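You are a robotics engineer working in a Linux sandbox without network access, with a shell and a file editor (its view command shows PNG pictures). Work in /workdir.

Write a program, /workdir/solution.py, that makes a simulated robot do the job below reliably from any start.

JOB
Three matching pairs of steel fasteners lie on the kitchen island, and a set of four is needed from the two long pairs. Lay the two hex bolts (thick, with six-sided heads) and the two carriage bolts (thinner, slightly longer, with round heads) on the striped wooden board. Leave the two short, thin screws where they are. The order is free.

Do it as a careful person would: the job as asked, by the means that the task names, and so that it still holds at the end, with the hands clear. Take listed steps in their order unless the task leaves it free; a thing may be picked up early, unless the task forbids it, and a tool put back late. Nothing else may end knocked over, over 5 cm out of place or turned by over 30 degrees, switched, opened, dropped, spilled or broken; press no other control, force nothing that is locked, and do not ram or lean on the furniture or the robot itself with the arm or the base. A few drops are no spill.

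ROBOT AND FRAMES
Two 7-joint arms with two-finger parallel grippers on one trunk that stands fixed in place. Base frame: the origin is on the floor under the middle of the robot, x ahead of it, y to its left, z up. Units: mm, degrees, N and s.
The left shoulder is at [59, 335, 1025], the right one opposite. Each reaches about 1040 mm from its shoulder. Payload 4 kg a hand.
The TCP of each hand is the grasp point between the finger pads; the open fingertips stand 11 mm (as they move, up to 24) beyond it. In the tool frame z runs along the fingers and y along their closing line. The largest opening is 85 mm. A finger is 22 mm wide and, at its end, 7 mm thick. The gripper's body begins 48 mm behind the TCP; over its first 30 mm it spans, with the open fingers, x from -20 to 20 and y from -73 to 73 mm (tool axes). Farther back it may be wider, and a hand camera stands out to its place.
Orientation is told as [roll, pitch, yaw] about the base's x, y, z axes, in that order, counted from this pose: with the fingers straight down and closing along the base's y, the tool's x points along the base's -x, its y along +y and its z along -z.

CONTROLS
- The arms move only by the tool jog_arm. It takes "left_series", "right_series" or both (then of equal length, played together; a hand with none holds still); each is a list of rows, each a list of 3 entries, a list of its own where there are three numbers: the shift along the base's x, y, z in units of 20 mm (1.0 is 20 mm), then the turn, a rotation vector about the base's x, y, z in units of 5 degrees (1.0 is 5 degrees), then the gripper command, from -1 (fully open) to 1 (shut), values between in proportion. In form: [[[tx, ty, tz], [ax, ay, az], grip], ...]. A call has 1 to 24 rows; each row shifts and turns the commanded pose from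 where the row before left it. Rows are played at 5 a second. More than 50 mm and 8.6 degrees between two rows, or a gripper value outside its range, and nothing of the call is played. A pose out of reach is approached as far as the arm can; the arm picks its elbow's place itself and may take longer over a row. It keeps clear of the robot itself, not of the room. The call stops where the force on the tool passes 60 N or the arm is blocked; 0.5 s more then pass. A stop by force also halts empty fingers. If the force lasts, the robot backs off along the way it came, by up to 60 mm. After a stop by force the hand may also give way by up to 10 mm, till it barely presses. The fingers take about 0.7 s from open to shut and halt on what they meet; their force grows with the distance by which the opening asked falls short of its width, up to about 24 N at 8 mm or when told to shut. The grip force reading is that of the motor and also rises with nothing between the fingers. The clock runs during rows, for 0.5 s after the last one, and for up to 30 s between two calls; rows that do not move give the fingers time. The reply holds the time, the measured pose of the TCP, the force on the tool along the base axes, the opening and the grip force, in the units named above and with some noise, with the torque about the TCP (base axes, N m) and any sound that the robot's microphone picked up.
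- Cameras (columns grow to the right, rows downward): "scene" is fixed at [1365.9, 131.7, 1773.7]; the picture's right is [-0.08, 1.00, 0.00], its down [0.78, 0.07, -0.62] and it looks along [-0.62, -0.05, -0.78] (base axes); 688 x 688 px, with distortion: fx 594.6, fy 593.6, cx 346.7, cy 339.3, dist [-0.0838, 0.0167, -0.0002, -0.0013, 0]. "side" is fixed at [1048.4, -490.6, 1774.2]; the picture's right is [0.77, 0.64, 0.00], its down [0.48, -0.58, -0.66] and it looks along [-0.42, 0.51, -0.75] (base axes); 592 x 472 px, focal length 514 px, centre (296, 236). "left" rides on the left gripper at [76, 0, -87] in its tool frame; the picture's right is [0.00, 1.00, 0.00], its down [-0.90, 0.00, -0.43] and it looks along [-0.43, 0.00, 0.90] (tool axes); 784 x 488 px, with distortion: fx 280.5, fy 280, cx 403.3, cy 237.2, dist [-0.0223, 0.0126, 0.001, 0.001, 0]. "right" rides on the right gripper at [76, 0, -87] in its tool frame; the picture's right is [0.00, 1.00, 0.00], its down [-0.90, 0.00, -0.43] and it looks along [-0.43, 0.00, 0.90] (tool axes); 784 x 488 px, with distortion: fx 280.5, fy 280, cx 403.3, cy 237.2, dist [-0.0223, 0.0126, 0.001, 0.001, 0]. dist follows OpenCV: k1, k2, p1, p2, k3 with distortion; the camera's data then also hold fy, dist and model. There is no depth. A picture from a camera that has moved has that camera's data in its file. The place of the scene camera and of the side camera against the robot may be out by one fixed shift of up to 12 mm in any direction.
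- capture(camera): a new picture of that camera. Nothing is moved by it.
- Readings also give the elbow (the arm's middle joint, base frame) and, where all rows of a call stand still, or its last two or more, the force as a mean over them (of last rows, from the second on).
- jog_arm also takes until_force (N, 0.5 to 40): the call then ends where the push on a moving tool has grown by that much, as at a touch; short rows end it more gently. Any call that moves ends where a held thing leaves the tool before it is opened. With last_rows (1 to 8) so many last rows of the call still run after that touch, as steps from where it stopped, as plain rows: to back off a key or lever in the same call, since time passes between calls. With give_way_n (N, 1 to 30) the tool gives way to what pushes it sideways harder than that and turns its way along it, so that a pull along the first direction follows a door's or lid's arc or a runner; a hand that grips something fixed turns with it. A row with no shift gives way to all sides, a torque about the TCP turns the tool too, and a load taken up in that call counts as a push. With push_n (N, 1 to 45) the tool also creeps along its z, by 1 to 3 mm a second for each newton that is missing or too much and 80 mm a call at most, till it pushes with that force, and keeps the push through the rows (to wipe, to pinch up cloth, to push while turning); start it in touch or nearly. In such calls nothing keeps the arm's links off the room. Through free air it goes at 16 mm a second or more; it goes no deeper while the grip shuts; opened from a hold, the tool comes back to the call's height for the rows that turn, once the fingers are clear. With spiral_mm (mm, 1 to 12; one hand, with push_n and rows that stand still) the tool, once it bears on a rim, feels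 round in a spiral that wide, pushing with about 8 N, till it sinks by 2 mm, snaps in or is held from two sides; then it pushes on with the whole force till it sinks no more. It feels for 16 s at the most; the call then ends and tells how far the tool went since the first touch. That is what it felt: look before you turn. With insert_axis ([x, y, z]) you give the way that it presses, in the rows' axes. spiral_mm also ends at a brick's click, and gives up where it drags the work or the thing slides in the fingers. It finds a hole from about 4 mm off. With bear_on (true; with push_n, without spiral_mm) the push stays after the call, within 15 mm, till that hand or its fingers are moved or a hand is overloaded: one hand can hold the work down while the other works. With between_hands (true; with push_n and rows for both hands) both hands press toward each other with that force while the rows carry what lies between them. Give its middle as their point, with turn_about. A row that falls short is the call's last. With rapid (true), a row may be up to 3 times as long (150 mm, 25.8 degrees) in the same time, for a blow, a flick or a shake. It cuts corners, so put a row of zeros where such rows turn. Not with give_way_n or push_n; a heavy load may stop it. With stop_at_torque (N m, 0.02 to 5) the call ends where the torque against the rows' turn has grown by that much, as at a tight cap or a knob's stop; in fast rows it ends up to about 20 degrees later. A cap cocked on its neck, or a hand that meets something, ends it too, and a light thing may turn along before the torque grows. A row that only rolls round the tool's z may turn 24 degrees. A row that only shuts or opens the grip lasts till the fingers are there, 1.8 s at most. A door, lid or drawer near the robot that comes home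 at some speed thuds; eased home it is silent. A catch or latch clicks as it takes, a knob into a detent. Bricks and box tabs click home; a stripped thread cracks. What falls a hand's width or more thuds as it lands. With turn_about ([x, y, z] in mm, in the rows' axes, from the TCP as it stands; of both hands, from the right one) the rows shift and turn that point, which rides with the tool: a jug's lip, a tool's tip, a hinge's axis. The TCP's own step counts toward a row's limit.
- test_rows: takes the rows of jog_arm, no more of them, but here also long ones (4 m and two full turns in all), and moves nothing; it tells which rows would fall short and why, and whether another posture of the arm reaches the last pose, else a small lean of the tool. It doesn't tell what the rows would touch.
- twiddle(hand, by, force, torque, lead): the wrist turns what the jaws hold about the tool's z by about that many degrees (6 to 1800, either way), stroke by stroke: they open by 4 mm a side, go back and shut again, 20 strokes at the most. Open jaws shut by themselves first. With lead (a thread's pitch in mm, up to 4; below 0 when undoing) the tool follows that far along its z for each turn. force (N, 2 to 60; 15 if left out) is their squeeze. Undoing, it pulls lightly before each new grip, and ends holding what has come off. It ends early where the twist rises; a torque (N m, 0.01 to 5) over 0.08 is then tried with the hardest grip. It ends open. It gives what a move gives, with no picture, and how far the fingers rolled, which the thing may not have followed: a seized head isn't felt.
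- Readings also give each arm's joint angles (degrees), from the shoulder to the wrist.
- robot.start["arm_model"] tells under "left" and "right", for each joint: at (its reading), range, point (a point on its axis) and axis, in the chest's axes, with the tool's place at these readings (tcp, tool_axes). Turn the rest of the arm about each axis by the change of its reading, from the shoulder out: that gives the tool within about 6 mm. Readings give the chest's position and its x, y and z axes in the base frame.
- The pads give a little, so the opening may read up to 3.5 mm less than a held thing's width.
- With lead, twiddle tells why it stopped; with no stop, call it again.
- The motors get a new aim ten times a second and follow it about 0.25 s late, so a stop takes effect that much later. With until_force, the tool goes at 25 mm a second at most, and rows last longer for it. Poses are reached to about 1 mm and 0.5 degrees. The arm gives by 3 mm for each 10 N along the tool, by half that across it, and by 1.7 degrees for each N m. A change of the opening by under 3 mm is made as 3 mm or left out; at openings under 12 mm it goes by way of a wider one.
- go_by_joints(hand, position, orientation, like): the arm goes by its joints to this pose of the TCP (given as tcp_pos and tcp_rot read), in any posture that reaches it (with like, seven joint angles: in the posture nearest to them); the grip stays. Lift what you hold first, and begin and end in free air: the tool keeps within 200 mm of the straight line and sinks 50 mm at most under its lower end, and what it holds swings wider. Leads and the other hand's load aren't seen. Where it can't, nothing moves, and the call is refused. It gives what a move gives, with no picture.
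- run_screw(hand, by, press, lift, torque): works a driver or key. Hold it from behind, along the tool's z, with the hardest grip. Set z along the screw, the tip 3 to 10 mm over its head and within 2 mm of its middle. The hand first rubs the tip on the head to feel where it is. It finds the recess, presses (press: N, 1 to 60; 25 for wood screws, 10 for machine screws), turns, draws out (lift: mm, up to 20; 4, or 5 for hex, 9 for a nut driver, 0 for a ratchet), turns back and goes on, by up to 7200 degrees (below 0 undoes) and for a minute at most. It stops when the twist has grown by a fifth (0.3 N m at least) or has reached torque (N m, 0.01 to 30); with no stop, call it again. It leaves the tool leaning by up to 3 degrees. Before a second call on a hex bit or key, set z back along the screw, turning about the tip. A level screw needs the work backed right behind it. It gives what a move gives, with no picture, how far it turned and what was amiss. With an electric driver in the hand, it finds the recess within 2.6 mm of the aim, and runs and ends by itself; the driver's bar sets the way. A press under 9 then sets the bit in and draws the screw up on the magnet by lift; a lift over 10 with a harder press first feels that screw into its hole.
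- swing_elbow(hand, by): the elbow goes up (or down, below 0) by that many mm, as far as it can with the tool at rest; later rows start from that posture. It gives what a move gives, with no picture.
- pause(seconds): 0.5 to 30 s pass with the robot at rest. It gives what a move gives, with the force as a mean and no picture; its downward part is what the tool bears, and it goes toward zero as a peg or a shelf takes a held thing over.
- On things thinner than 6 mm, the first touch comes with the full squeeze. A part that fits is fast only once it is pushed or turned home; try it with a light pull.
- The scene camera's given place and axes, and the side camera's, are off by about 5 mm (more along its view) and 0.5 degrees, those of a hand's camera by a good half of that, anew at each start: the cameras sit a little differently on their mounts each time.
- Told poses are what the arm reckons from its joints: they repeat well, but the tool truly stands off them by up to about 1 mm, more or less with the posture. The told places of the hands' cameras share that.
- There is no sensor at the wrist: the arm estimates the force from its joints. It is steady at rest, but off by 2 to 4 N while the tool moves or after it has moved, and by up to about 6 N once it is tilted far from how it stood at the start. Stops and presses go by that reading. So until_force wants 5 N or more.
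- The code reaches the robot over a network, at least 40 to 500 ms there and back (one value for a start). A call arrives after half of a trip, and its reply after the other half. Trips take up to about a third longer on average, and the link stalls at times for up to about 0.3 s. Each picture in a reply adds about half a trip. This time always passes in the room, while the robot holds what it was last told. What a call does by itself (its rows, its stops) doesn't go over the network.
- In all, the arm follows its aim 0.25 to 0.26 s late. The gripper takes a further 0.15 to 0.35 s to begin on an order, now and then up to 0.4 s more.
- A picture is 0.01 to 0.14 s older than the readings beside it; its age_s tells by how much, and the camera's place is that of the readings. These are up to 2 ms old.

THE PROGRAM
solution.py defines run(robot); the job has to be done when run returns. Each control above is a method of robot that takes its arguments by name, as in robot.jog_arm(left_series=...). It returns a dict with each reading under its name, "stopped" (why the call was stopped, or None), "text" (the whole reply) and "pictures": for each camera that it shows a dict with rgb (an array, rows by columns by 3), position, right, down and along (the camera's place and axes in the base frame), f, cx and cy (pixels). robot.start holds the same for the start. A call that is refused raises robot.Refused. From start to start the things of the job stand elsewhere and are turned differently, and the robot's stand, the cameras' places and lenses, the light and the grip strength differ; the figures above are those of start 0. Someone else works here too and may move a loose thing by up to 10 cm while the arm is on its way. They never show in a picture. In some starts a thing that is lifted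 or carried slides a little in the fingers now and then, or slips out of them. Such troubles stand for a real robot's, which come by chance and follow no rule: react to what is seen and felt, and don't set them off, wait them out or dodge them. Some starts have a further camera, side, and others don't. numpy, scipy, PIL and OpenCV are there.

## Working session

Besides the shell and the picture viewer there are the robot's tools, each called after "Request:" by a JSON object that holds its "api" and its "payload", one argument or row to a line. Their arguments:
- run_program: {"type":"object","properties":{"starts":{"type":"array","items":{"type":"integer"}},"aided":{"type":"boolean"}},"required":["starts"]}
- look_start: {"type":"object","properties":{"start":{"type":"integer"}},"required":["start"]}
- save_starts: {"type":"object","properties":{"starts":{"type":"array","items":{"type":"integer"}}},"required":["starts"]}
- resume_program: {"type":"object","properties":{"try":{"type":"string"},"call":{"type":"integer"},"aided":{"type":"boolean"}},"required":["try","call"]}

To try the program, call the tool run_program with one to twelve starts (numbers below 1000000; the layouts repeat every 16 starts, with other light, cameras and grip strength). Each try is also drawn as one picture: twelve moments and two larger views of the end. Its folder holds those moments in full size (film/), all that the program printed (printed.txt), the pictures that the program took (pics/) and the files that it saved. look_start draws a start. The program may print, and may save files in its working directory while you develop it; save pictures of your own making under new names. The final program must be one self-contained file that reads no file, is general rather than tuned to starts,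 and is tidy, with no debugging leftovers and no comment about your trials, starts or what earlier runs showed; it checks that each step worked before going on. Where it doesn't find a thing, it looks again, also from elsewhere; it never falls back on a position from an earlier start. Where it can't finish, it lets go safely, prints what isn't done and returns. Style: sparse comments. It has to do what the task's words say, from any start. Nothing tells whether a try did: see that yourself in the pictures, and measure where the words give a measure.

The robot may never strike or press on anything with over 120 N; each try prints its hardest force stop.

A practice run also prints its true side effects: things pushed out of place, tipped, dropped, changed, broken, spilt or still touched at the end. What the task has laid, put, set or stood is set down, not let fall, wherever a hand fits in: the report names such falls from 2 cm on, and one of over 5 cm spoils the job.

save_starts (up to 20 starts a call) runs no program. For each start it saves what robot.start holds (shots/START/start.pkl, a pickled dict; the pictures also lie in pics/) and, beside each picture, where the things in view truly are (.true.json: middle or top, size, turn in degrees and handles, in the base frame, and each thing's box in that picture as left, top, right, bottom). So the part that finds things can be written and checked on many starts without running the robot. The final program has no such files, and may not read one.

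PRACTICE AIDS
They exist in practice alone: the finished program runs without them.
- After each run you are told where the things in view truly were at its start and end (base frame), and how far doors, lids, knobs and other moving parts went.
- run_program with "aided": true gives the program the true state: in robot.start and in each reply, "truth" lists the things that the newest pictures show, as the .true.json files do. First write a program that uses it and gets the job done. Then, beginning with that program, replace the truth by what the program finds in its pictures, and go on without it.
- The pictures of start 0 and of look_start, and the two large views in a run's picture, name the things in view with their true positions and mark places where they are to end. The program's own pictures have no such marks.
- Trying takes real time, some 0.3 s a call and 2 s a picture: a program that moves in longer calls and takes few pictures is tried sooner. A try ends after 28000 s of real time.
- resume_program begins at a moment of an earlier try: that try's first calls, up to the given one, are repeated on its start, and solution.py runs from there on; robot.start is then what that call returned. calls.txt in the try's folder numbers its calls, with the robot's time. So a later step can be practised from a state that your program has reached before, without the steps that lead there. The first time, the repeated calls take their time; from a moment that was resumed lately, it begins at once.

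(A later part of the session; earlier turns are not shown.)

View /workdir/m0.png

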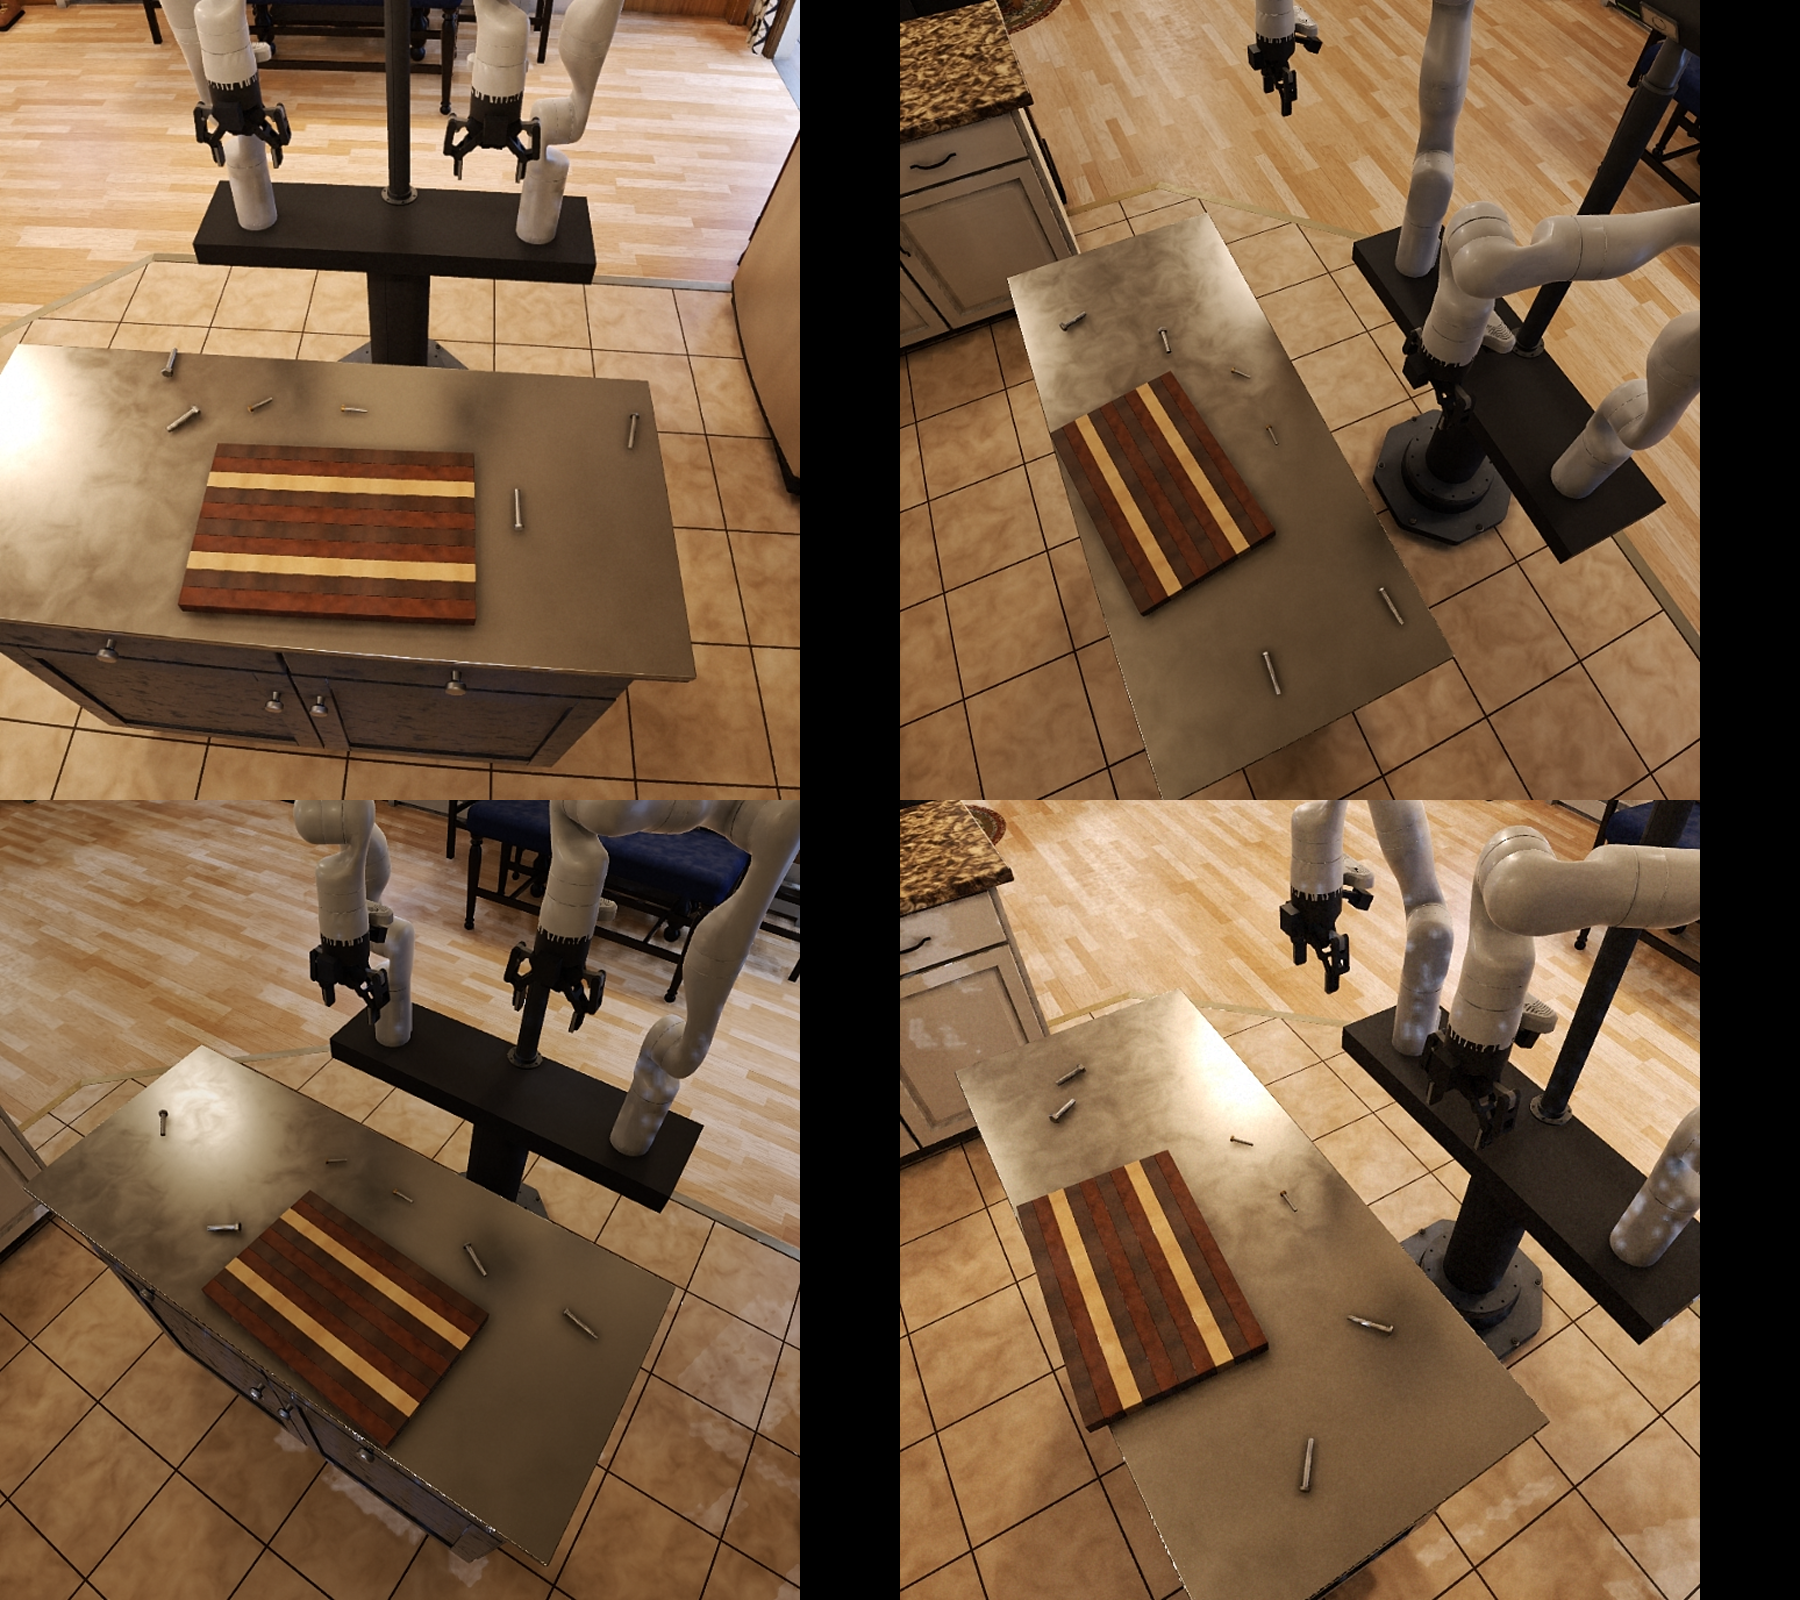

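View /workdir/m1.png

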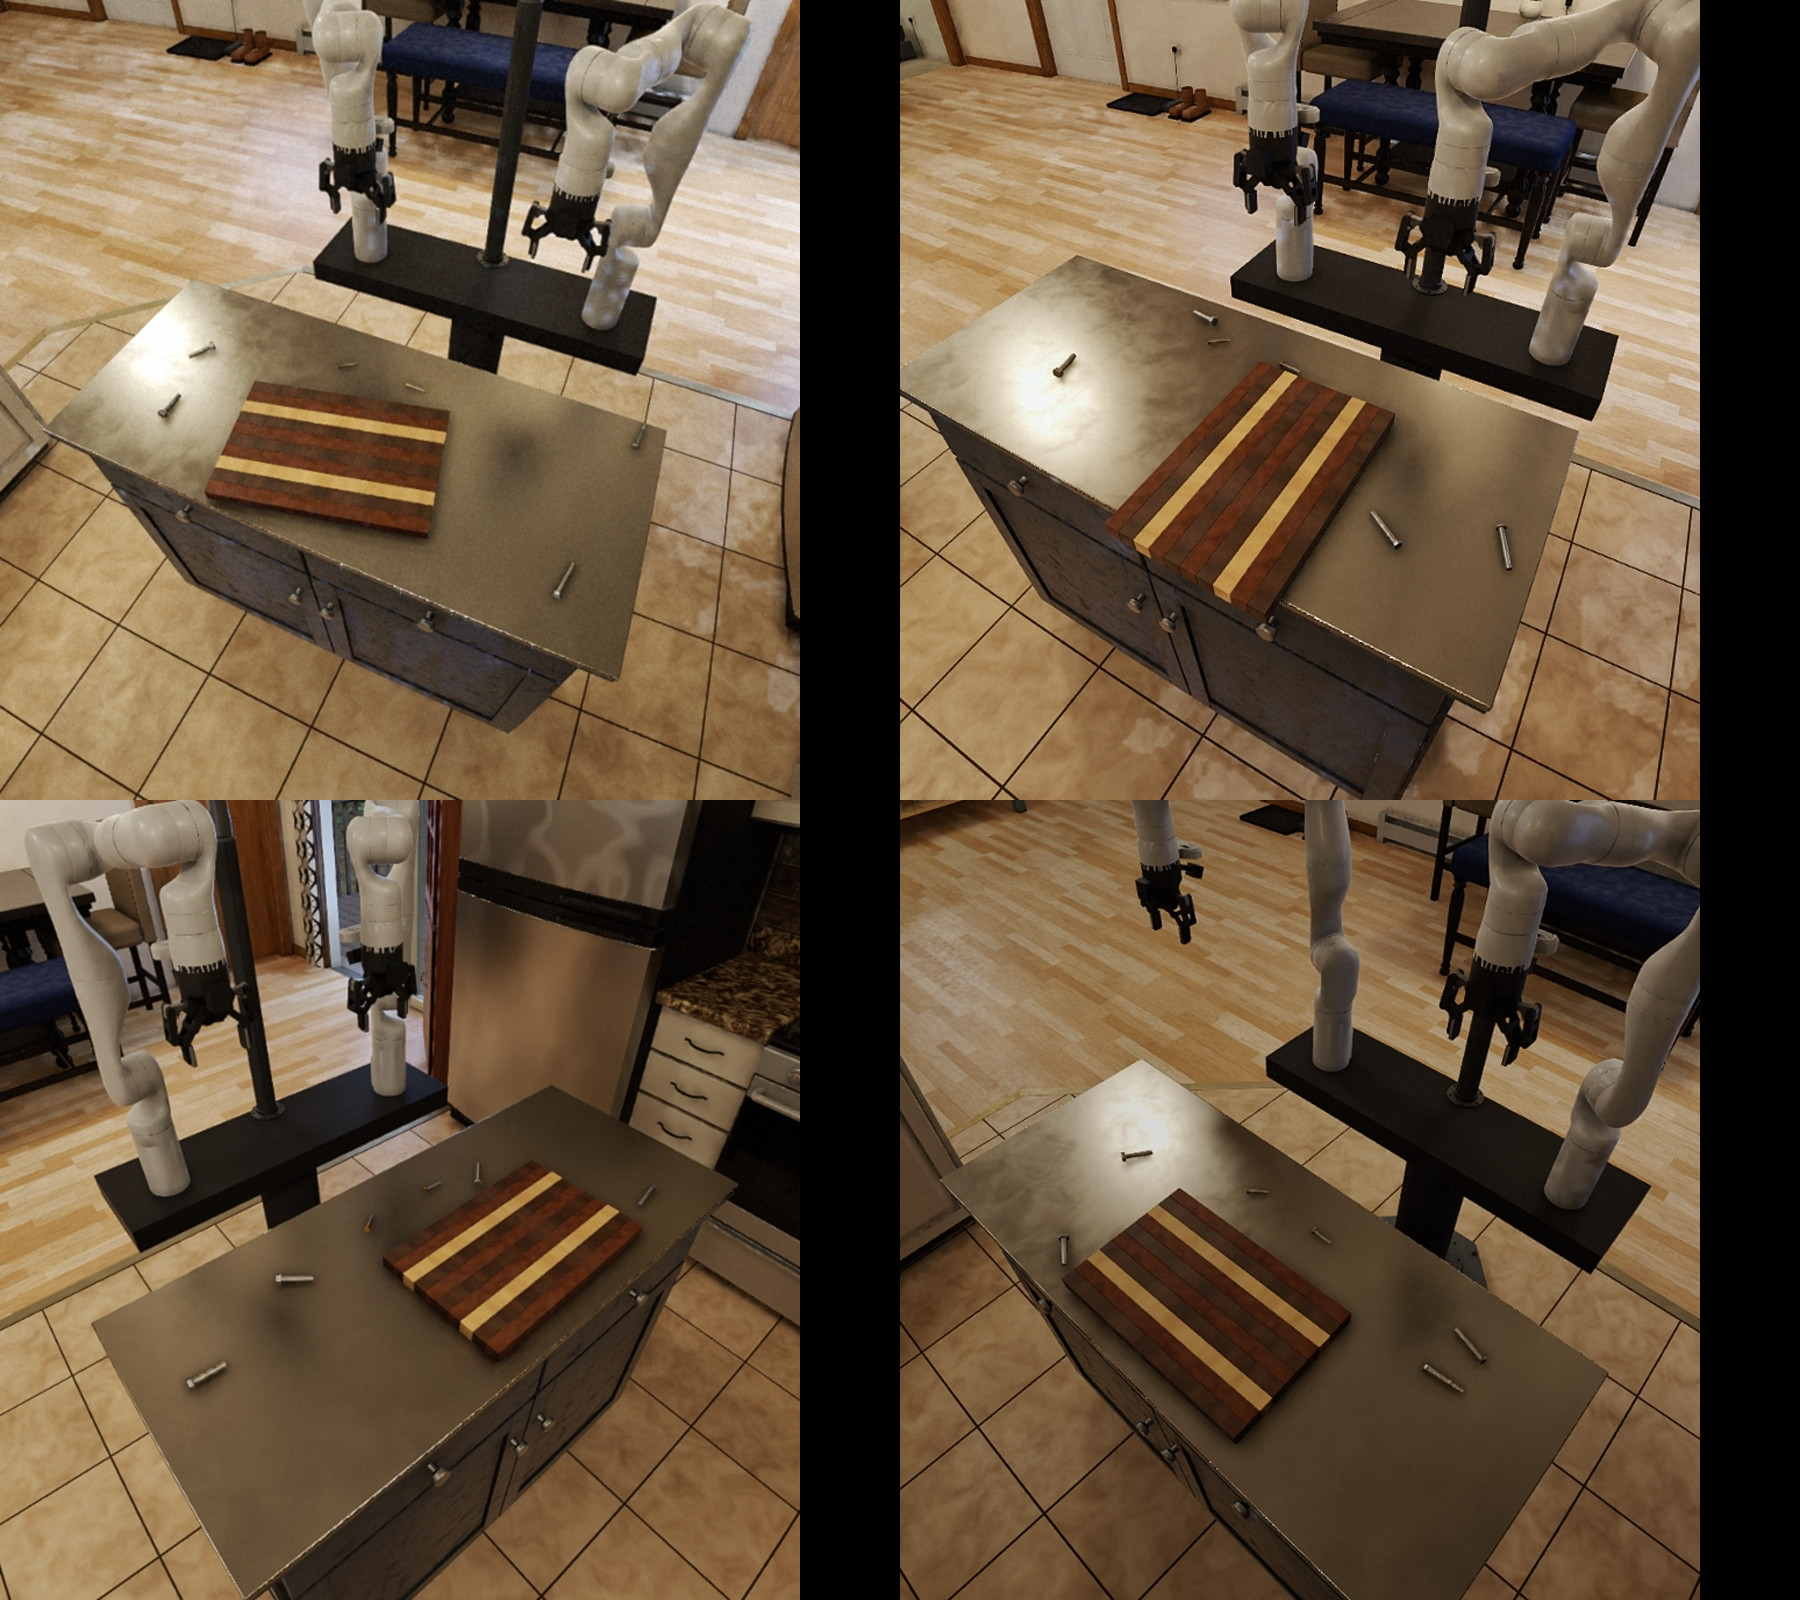

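View /workdir/m2.png

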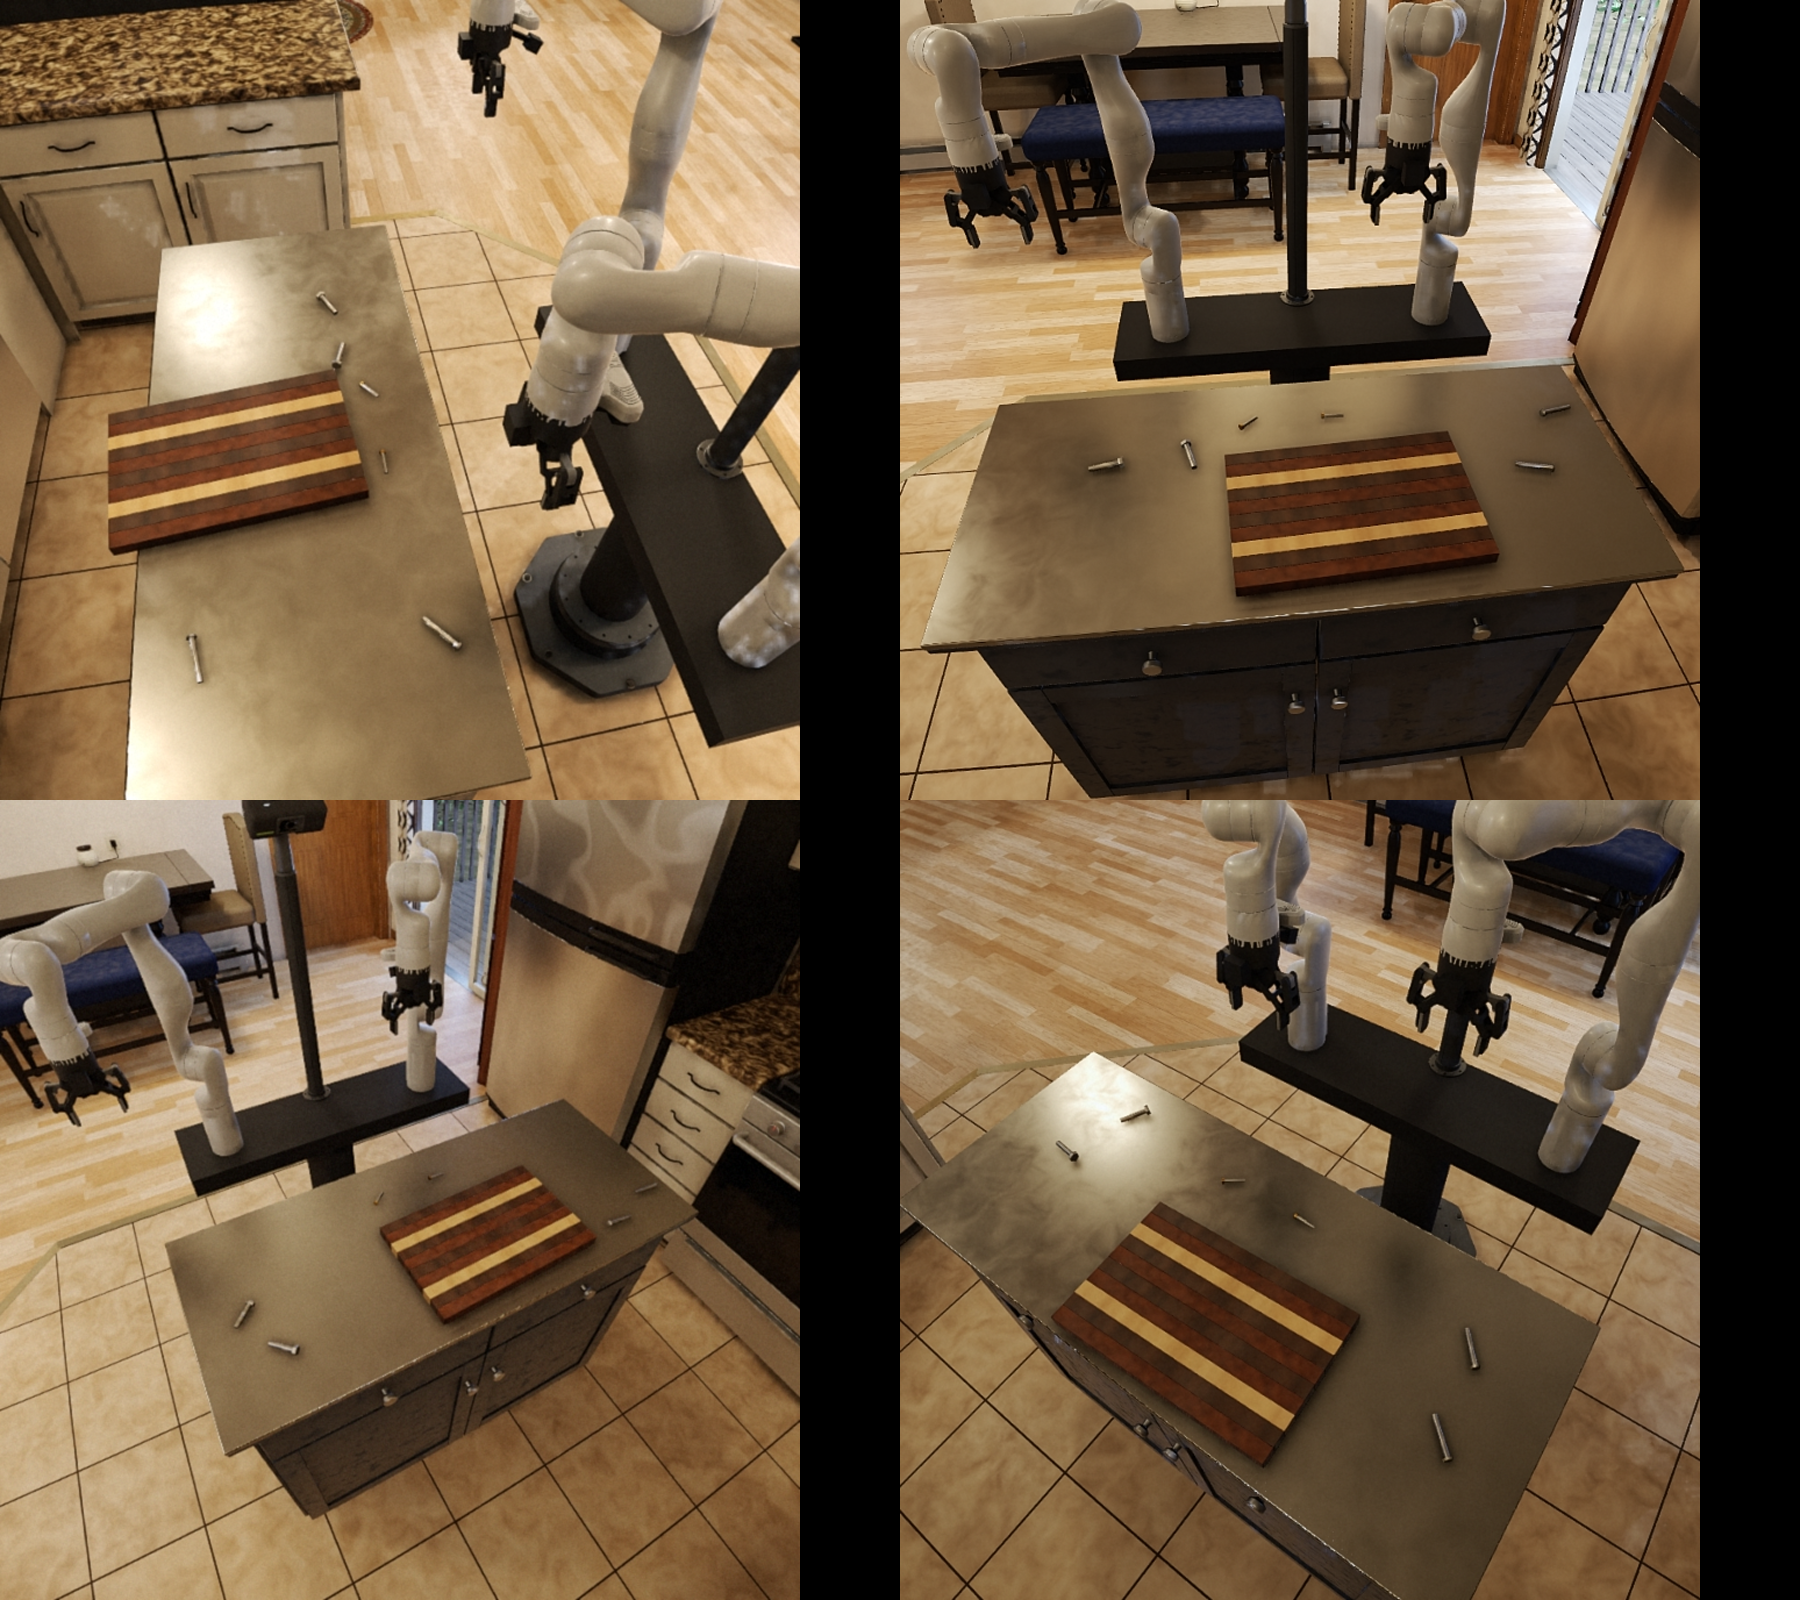

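View /workdir/m3.png

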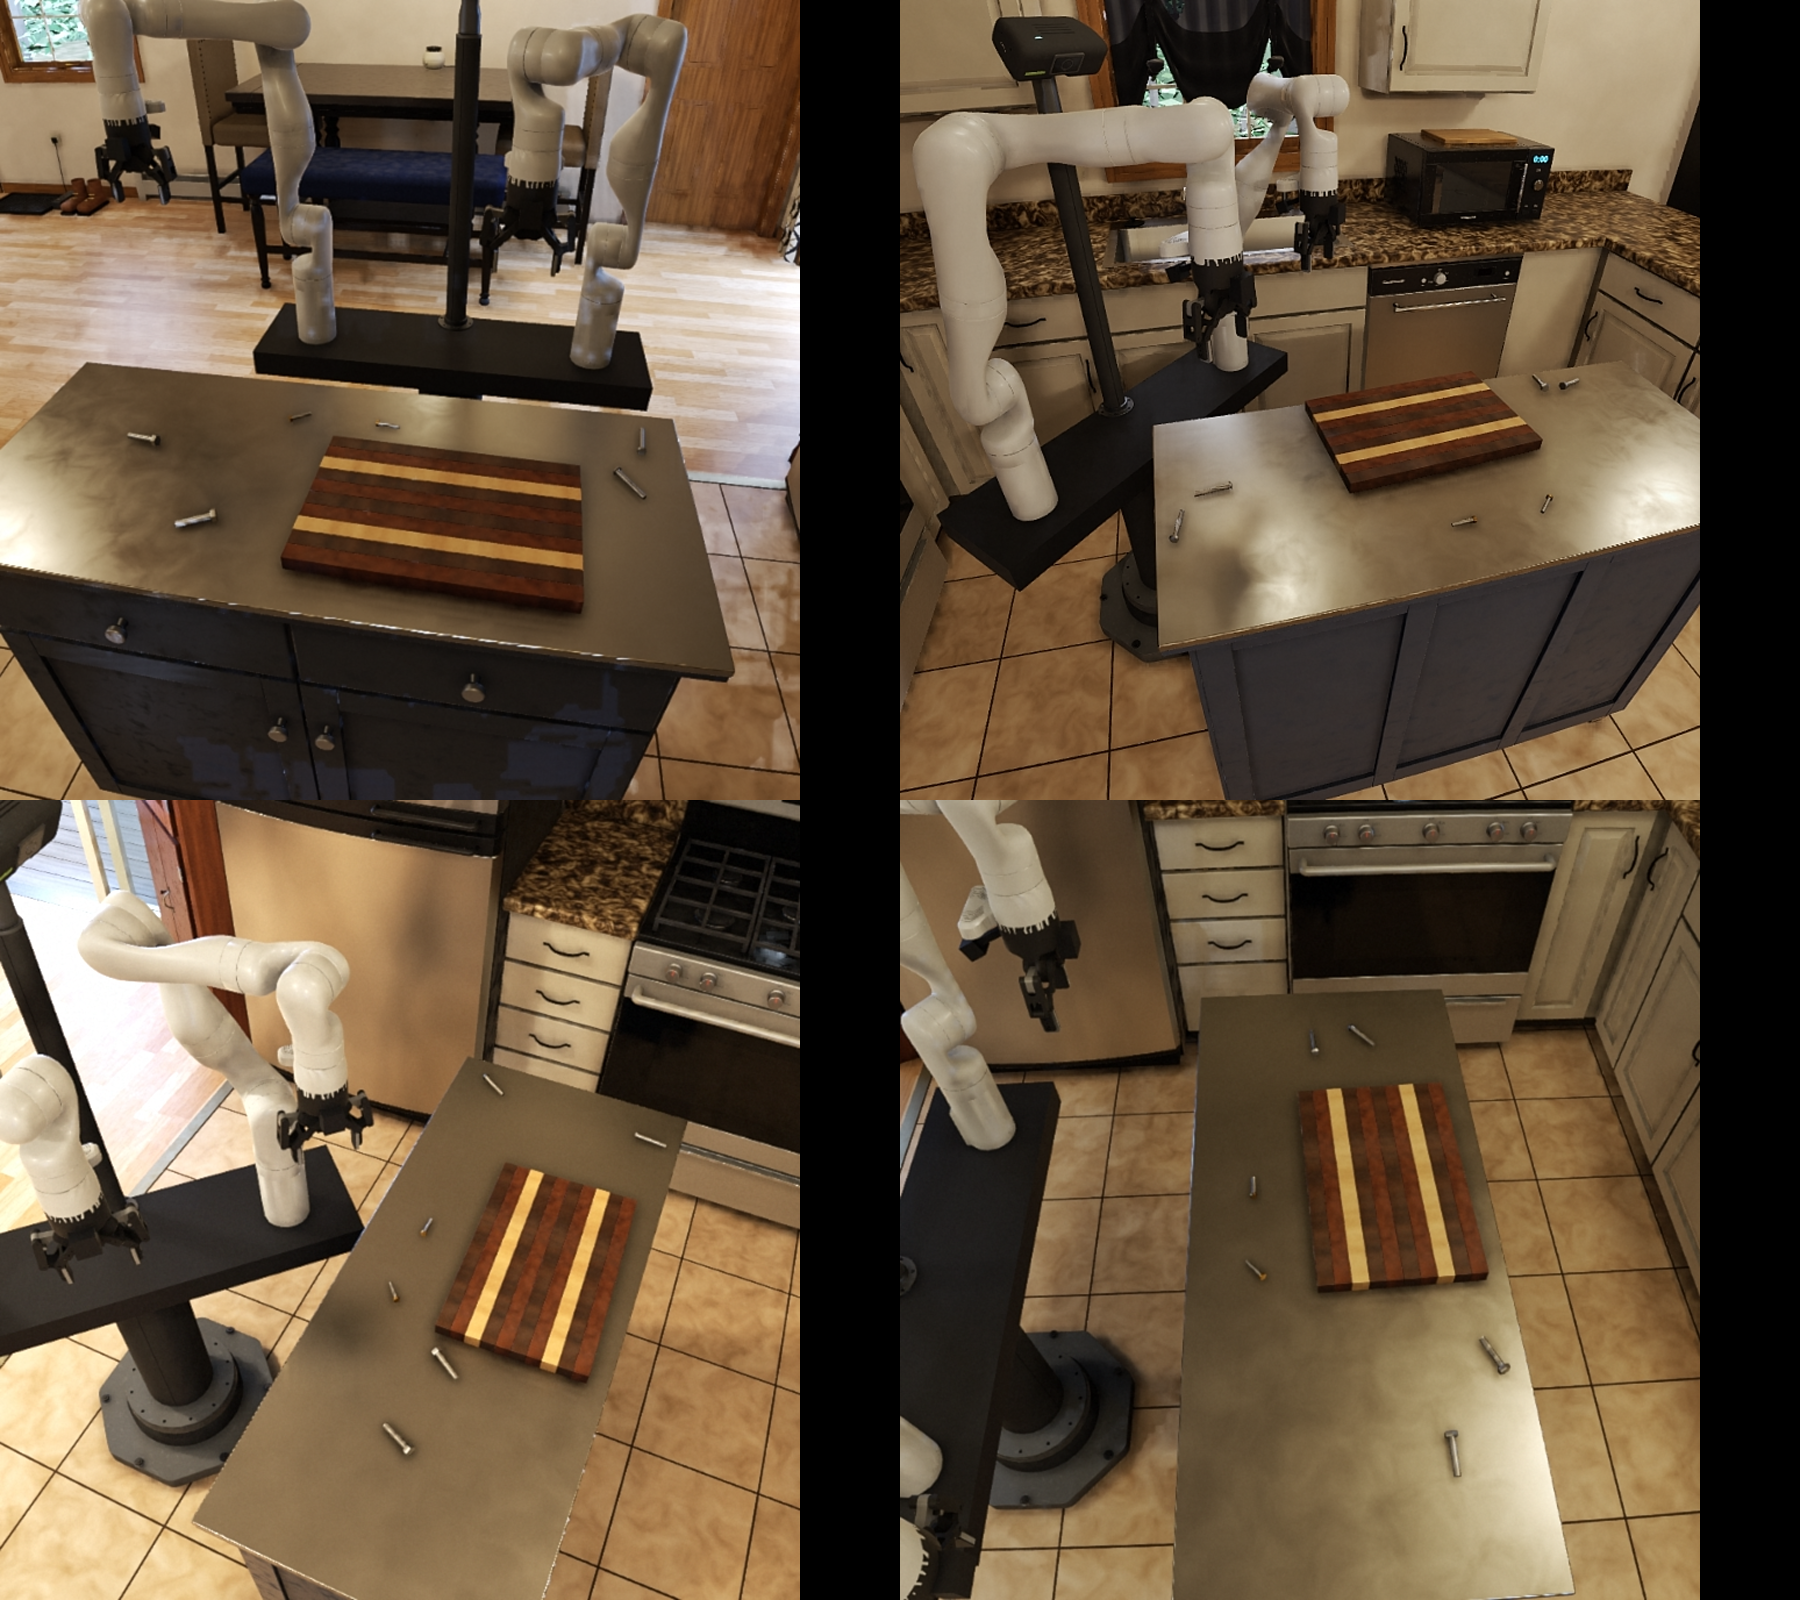

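```bash
cd /workdir; cat > dev.py <<'E'
import pickle,json,numpy as np,cv2,sys
def load(s):
    d=pickle.load(open(f'shots/{s}/start.pkl','rb'))
    th=[]
    for c in d['pictures']:
        for t in json.load(open(f'shots/{s}/pics/000_{c}.true.json'))['things']:
            if 'size' in t and not any(t['centre']==u['centre'] for u in th): th.append(t)
    return d,th
def project(p,P):
    Q=np.asarray(P,float)-p['position']
    z=Q@np.asarray(p['along']); z=np.where(z>1,z,np.nan)
    x=Q@np.asarray(p['right'])/z; y=Q@np.asarray(p['down'])/z
    k1,k2,p1,p2,k3=p.get('dist',[0]*5)
    r=x*x+y*y; k=1+r*(k1+r*(k2+r*k3))
    return np.stack([p['f']*(x*k+2*p1*x*y+p2*(r+2*x*x))+p['cx'],p.get('fy',p['f'])*(y*k+p1*(r+2*y*y)+2*p2*x*y)+p['cy']],-1)
def rect(p,x0,x1,y0,y1,res,z):
    X,Y=np.meshgrid(np.arange(x0,x1,res),np.arange(y0,y1,res),indexing='ij')
    uv=np.nan_to_num(project(p,np.stack([X,Y,np.full_like(X,z,dtype=float)],-1)),nan=-99).astype(np.float32)
    return cv2.remap(p['rgb'],uv[...,0],uv[...,1],cv2.INTER_CUBIC)
E
python3 - <<'E'
from dev import *
ims=[]
for s in range(16):
    d,th=load(s)
    print(s,[ (t['name'][0], round(min(np.hypot(t['centre'][0]-59,t['centre'][1]-y) for y in (335,-335)))) for t in sorted(th,key=lambda t:t['name'])], d['pictures']['side']['position'])
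    if s in (0,5,10,13,14,6):
        ims.append(np.hstack([rect(d['pictures'][c],-100,1300,-900,1200,2.5,900) for c in ('scene','side')]))
cv2.imwrite('m0.png',np.vstack([ims[2],ims[3],ims[4]])[:,:,::-1])
E
python3 -c "import torch" ; python3 -c "import sklearn"; python3 -c "import mujoco"; free -g
```

```text
0 [('c', 687), ('c', 835), ('h', 599), ('h', 717), ('m', 697), ('m', 750), ('s', 943)] [1048.4 -490.6 1774.2]
1 [('c', 514), ('c', 727), ('h', 673), ('h', 825), ('m', 626), ('m', 604), ('s', 827)] [1296.4 -528.5 2197.5]
2 [('c', 573), ('c', 570), ('h', 643), ('h', 762), ('m', 568), ('m', 591), ('s', 786)] [1051.2 -458.8 1780. ]
3 [('c', 562), ('c', 732), ('h', 775), ('h', 741), ('m', 577), ('m', 630), ('s', 865)] [1298.   -33.2 1731.6]
4 [('c', 499), ('c', 809), ('h', 634), ('h', 773), ('m', 584), ('m', 620), ('s', 800)] [ 913.5  759.8 2148.2]
5 [('c', 729), ('c', 669), ('h', 459), ('h', 690), ('m', 515), ('m', 572), ('s', 780)] [ 703.8 -640.  1682.3]
6 [('c', 621), ('c', 821), ('h', 665), ('h', 570), ('m', 636), ('m', 573), ('s', 822)] [ 606.6  595.4 1697.6]
7 [('c', 537), ('c', 606), ('h', 849), ('h', 623), ('m', 581), ('s', 801)] [1191.5 -510.3 1774. ]
8 [('c', 503), ('c', 828), ('h', 582), ('h', 582), ('m', 628), ('m', 564), ('s', 816)] [1402.3  152.5 1706. ]
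9 [('c', 546), ('c', 668), ('h', 592), ('h', 585), ('m', 608), ('s', 793)] [ 998.5  652.  1687. ]
10 [('c', 820), ('c', 850), ('h', 698), ('h', 791), ('m', 606), ('m', 596), ('s', 798)] [1242.1  467.7 1773. ]
11 [('c', 587), ('c', 726), ('h', 527), ('h', 665), ('m', 589), ('m', 613), ('s', 830)] [1372.7 -350.8 2046.4]
12 [('c', 506), ('c', 608), ('h', 786), ('h', 639), ('m', 599), ('m', 545), ('s', 772)] [ 731.5  741.1 1590.5]
13 [('c', 422), ('c', 412), ('h', 806), ('h', 867), ('s', 669)] [1417.   127.8 1569.4]
14 [('c', 465), ('c', 717), ('h', 538), ('h', 613), ('m', 326), ('m', 379), ('s', 534)] [-101.6 1013.8 1787.9]
15 [('c', 646), ('c', 737), ('h', 788), ('h', 865), ('m', 604), ('s', 795)] [ 941.1  730.  1607.5]
               total        used        free      shared  buff/cache   available
Mem:               3           0           3           0           0           3
Swap:              0           0           0Traceback (most recent call last):
  File "<string>", line 1, in <module>
    import torch
ModuleNotFoundError: No module named 'torch'
Traceback (most recent call last):
  File "<string>", line 1, in <module>
    import sklearn
ModuleNotFoundError: No module named 'sklearn'
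```

View /workdir/m0.png

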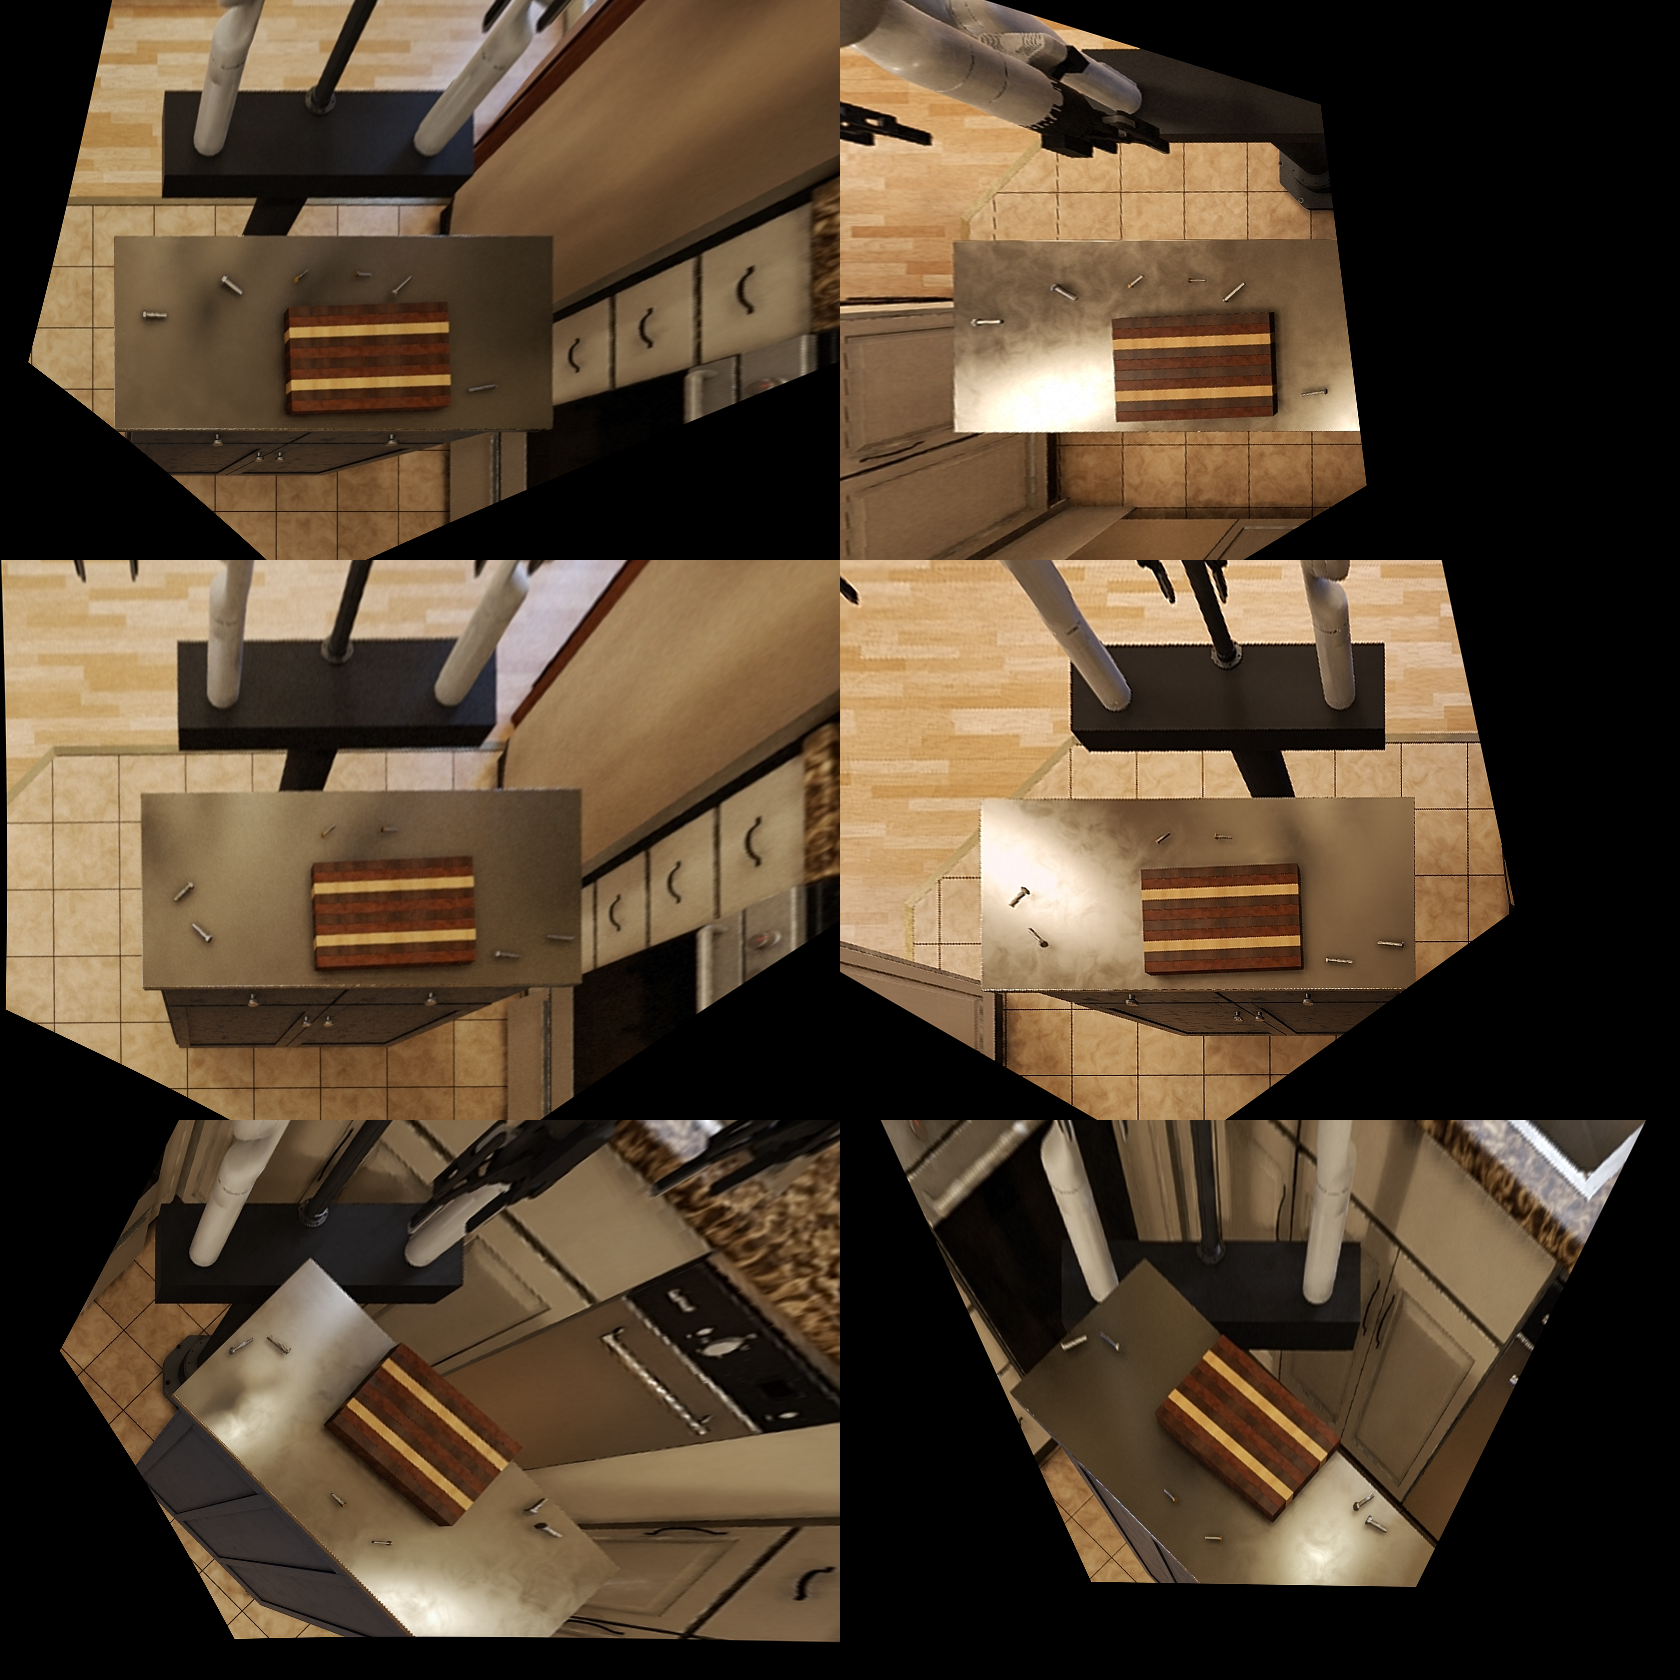

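Request:
{"api": "save_starts", "payload": {
  "starts": [16,17,18,19,20,21,22,23,24,25,26,27,28,29,30,31]
}}

```text
shots/16: start.pkl, pics/000_scene.true.json, pics/000_right.true.json, pics/000_left.true.json, pics/000_side.true.json
shots/17: start.pkl, pics/000_scene.true.json, pics/000_right.true.json, pics/000_left.true.json, pics/000_side.true.json
shots/18: start.pkl, pics/000_scene.true.json, pics/000_right.true.json, pics/000_left.true.json, pics/000_side.true.json
shots/19: start.pkl, pics/000_scene.true.json, pics/000_right.true.json, pics/000_left.true.json, pics/000_side.true.json
shots/20: start.pkl, pics/000_scene.true.json, pics/000_right.true.json, pics/000_left.true.json, pics/000_side.true.json
shots/21: start.pkl, pics/000_scene.true.json, pics/000_right.true.json, pics/000_left.true.json, pics/000_side.true.json
shots/22: start.pkl, pics/000_scene.true.json, pics/000_right.true.json, pics/000_left.true.json, pics/000_side.true.json
shots/23: start.pkl, pics/000_scene.true.json, pics/000_right.true.json, pics/000_left.true.json, pics/000_side.true.json
shots/24: start.pkl, pics/000_scene.true.json, pics/000_right.true.json, pics/000_left.true.json, pics/000_side.true.json
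shots/25: start.pkl, pics/000_scene.true.json, pics/000_right.true.json, pics/000_left.true.json, pics/000_side.true.json
shots/26: start.pkl, pics/000_scene.true.json, pics/000_right.true.json, pics/000_left.true.json, pics/000_side.true.json
shots/27: start.pkl, pics/000_scene.true.json, pics/000_right.true.json, pics/000_left.true.json, pics/000_side.true.json
shots/28: start.pkl, pics/000_scene.true.json, pics/000_right.true.json, pics/000_left.true.json, pics/000_side.true.json
shots/29: start.pkl, pics/000_scene.true.json, pics/000_right.true.json, pics/000_left.true.json, pics/000_side.true.json
shots/30: start.pkl, pics/000_scene.true.json, pics/000_right.true.json, pics/000_left.true.json, pics/000_side.true.json
shots/31: start.pkl, pics/000_scene.true.json, pics/000_right.true.json, pics/000_left.true.json, pics/000_side.true.json
```

```bash
cd /workdir; python3 - <<'E'
from dev import *
for s in range(16):
    d,th=load(s); e,th2=load(s+16)
    b=[t for t in th if t['name'][0]=='s'][0]; b2=[t for t in th2 if t['name'][0]=='s'][0]
    print(s,b['centre'],b['yaw'],b2['centre'],b2['yaw'],d['pictures']['scene']['position'],e['pictures']['scene']['position'],e['pictures']['left']['rgb'].shape,e['pictures']['left']['f'],e['pictures']['scene']['rgb'].shape,len(e['pictures']))
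for s in (0,1,6,13,14,30):
    d,_=load(s); print(s,d['left_joint angles'],d['right_joint angles'],d['left_tcp_rot'],d['right_tcp_rot'])
E
```

```text
0 [941.0, 0.0, 912.0] 2.0 [941.0, 0.0, 912.0] 2.0 [1365.9  131.7 1773.7] [ 742.7  872.5 1584.5] (488, 784, 3) 280.5 (688, 688, 3) 4
1 [836.0, 52.0, 912.0] -172.0 [836.0, 52.0, 912.0] -172.0 [ 798.   533.2 1911.1] [ 552.3 -930.1 1602.8] (488, 784, 3) 280.5 (688, 688, 3) 4
2 [806.0, 89.0, 912.0] -5.0 [806.0, 89.0, 912.0] -5.0 [1089.5  396.8 1779.5] [1266.5  341.7 1771.9] (488, 784, 3) 280.5 (688, 688, 3) 4
3 [859.0, 7.0, 912.0] 175.0 [859.0, 7.0, 912.0] 175.0 [ 913.6  537.1 1731.2] [1282.6  581.1 1560.9] (488, 784, 3) 280.5 (688, 688, 3) 4
4 [803.0, -40.0, 912.0] 13.0 [803.0, -40.0, 912.0] 13.0 [1262.1  301.8 1778. ] [1406.   233.7 1716.3] (488, 784, 3) 280.5 (688, 688, 3) 4
5 [777.0, 30.0, 912.0] -90.0 [777.0, 30.0, 912.0] -90.0 [1228.2  352.9 1596.6] [1275.9 -241.7 1610.7] (488, 784, 3) 280.5 (688, 688, 3) 4
6 [810.0, 2.0, 912.0] 2.0 [810.0, 2.0, 912.0] 2.0 [1219.  -595.9 1645.5] [1368.5  330.1 1539.9] (488, 784, 3) 280.5 (688, 688, 3) 4
7 [806.0, 47.0, 912.0] -178.0 [806.0, 47.0, 912.0] -178.0 [1083.7  500.5 1773.3] [1039.1 -611.8 1804.4] (488, 784, 3) 280.5 (688, 688, 3) 4
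8 [824.0, -51.0, 912.0] 95.0 [824.0, -51.0, 912.0] 95.0 [ 680.7  575.  1796.2] [1341.  -716.9 1551. ] (488, 784, 3) 280.5 (688, 688, 3) 4
9 [778.0, 0.0, 912.0] 2.0 [778.0, 0.0, 912.0] 2.0 [1391.6 -144.5 1724.2] [1248.8 -486.6 1525.5] (488, 784, 3) 280.5 (688, 688, 3) 4
10 [810.0, 65.0, 912.0] 2.0 [810.0, 65.0, 912.0] 2.0 [1320.2 -406.2 1773.4] [1449.4 -202.  1722.7] (488, 784, 3) 280.5 (688, 688, 3) 4
11 [831.0, 31.0, 912.0] 3.0 [831.0, 31.0, 912.0] 3.0 [1083.7  390.9 1775.4] [ 861.5  668.3 1662.3] (488, 784, 3) 280.5 (688, 688, 3) 4
12 [780.0, 60.0, 912.0] -1.0 [780.0, 60.0, 912.0] -1.0 [1434.4  113.2 1591. ] [1334.3 -310.9 1721.4] (488, 784, 3) 280.5 (688, 688, 3) 4
13 [692.0, 118.0, 912.0] 139.0 [692.0, 118.0, 912.0] 139.0 [ 943.2 -704.1 1551.7] [1233.  -370.3 1648.4] (488, 784, 3) 280.5 (688, 688, 3) 4
14 [469.0, 677.0, 912.0] 47.0 [469.0, 677.0, 912.0] 47.0 [1136.7  145.9 2048.5] [ 821.4 1063.2 1721.4] (488, 784, 3) 280.5 (688, 688, 3) 4
15 [801.0, 50.0, 912.0] 2.0 [801.0, 50.0, 912.0] 2.0 [ 644.9 -660.  1891.7] [ 693.5 -836.8 1742.1] (488, 784, 3) 280.5 (688, 688, 3) 4
0 [-12.6, 14.5, -45.7, 77.8, 10.3, 91.8, 148.1] [-20.4, 14.2, -53.3, 79.1, 11.4, 92.2, 148.4] [-0.1, 0.0, 0.1] [0.0, 0.0, 0.0]
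1 [6.1, 9.7, -17.4, 82.0, 3.0, 88.9, 156.6] [-34.8, 4.7, 5.5, 82.5, -0.5, 92.7, -139.7] [0.2, 0.0, 0.0] [0.0, 0.0, 0.0]
6 [33.3, 12.5, -8.4, 75.7, 1.8, 92.0, 138.6] [10.3, 1.7, -1.2, 78.5, 0.0, 99.7, 168.5] [0.1, 0.0, -0.1] [0.1, -0.1, 0.0]
13 [-46.6, 20.9, -87.5, 83.5, 21.0, 95.2, 141.3] [7.5, 18.5, -30.1, 70.3, 9.1, 93.4, 144.3] [0.0, 0.0, 0.0] [0.1, 0.0, 0.0]
14 [-87.3, -24.0, -44.4, 104.2, -16.6, 93.4, -135.6] [47.4, 20.6, 0.9, 67.6, -0.3, 91.6, 133.5] [0.0, 0.0, 0.1] [0.1, -0.1, 0.0]
30 [-24.1, 0.9, 8.6, 83.2, -0.2, 96.0, -147.4] [51.5, 25.0, 2.8, 56.2, -1.3, 98.7, 130.8] [0.0, 0.0, 0.0] [0.1, 0.0, -0.1]
```

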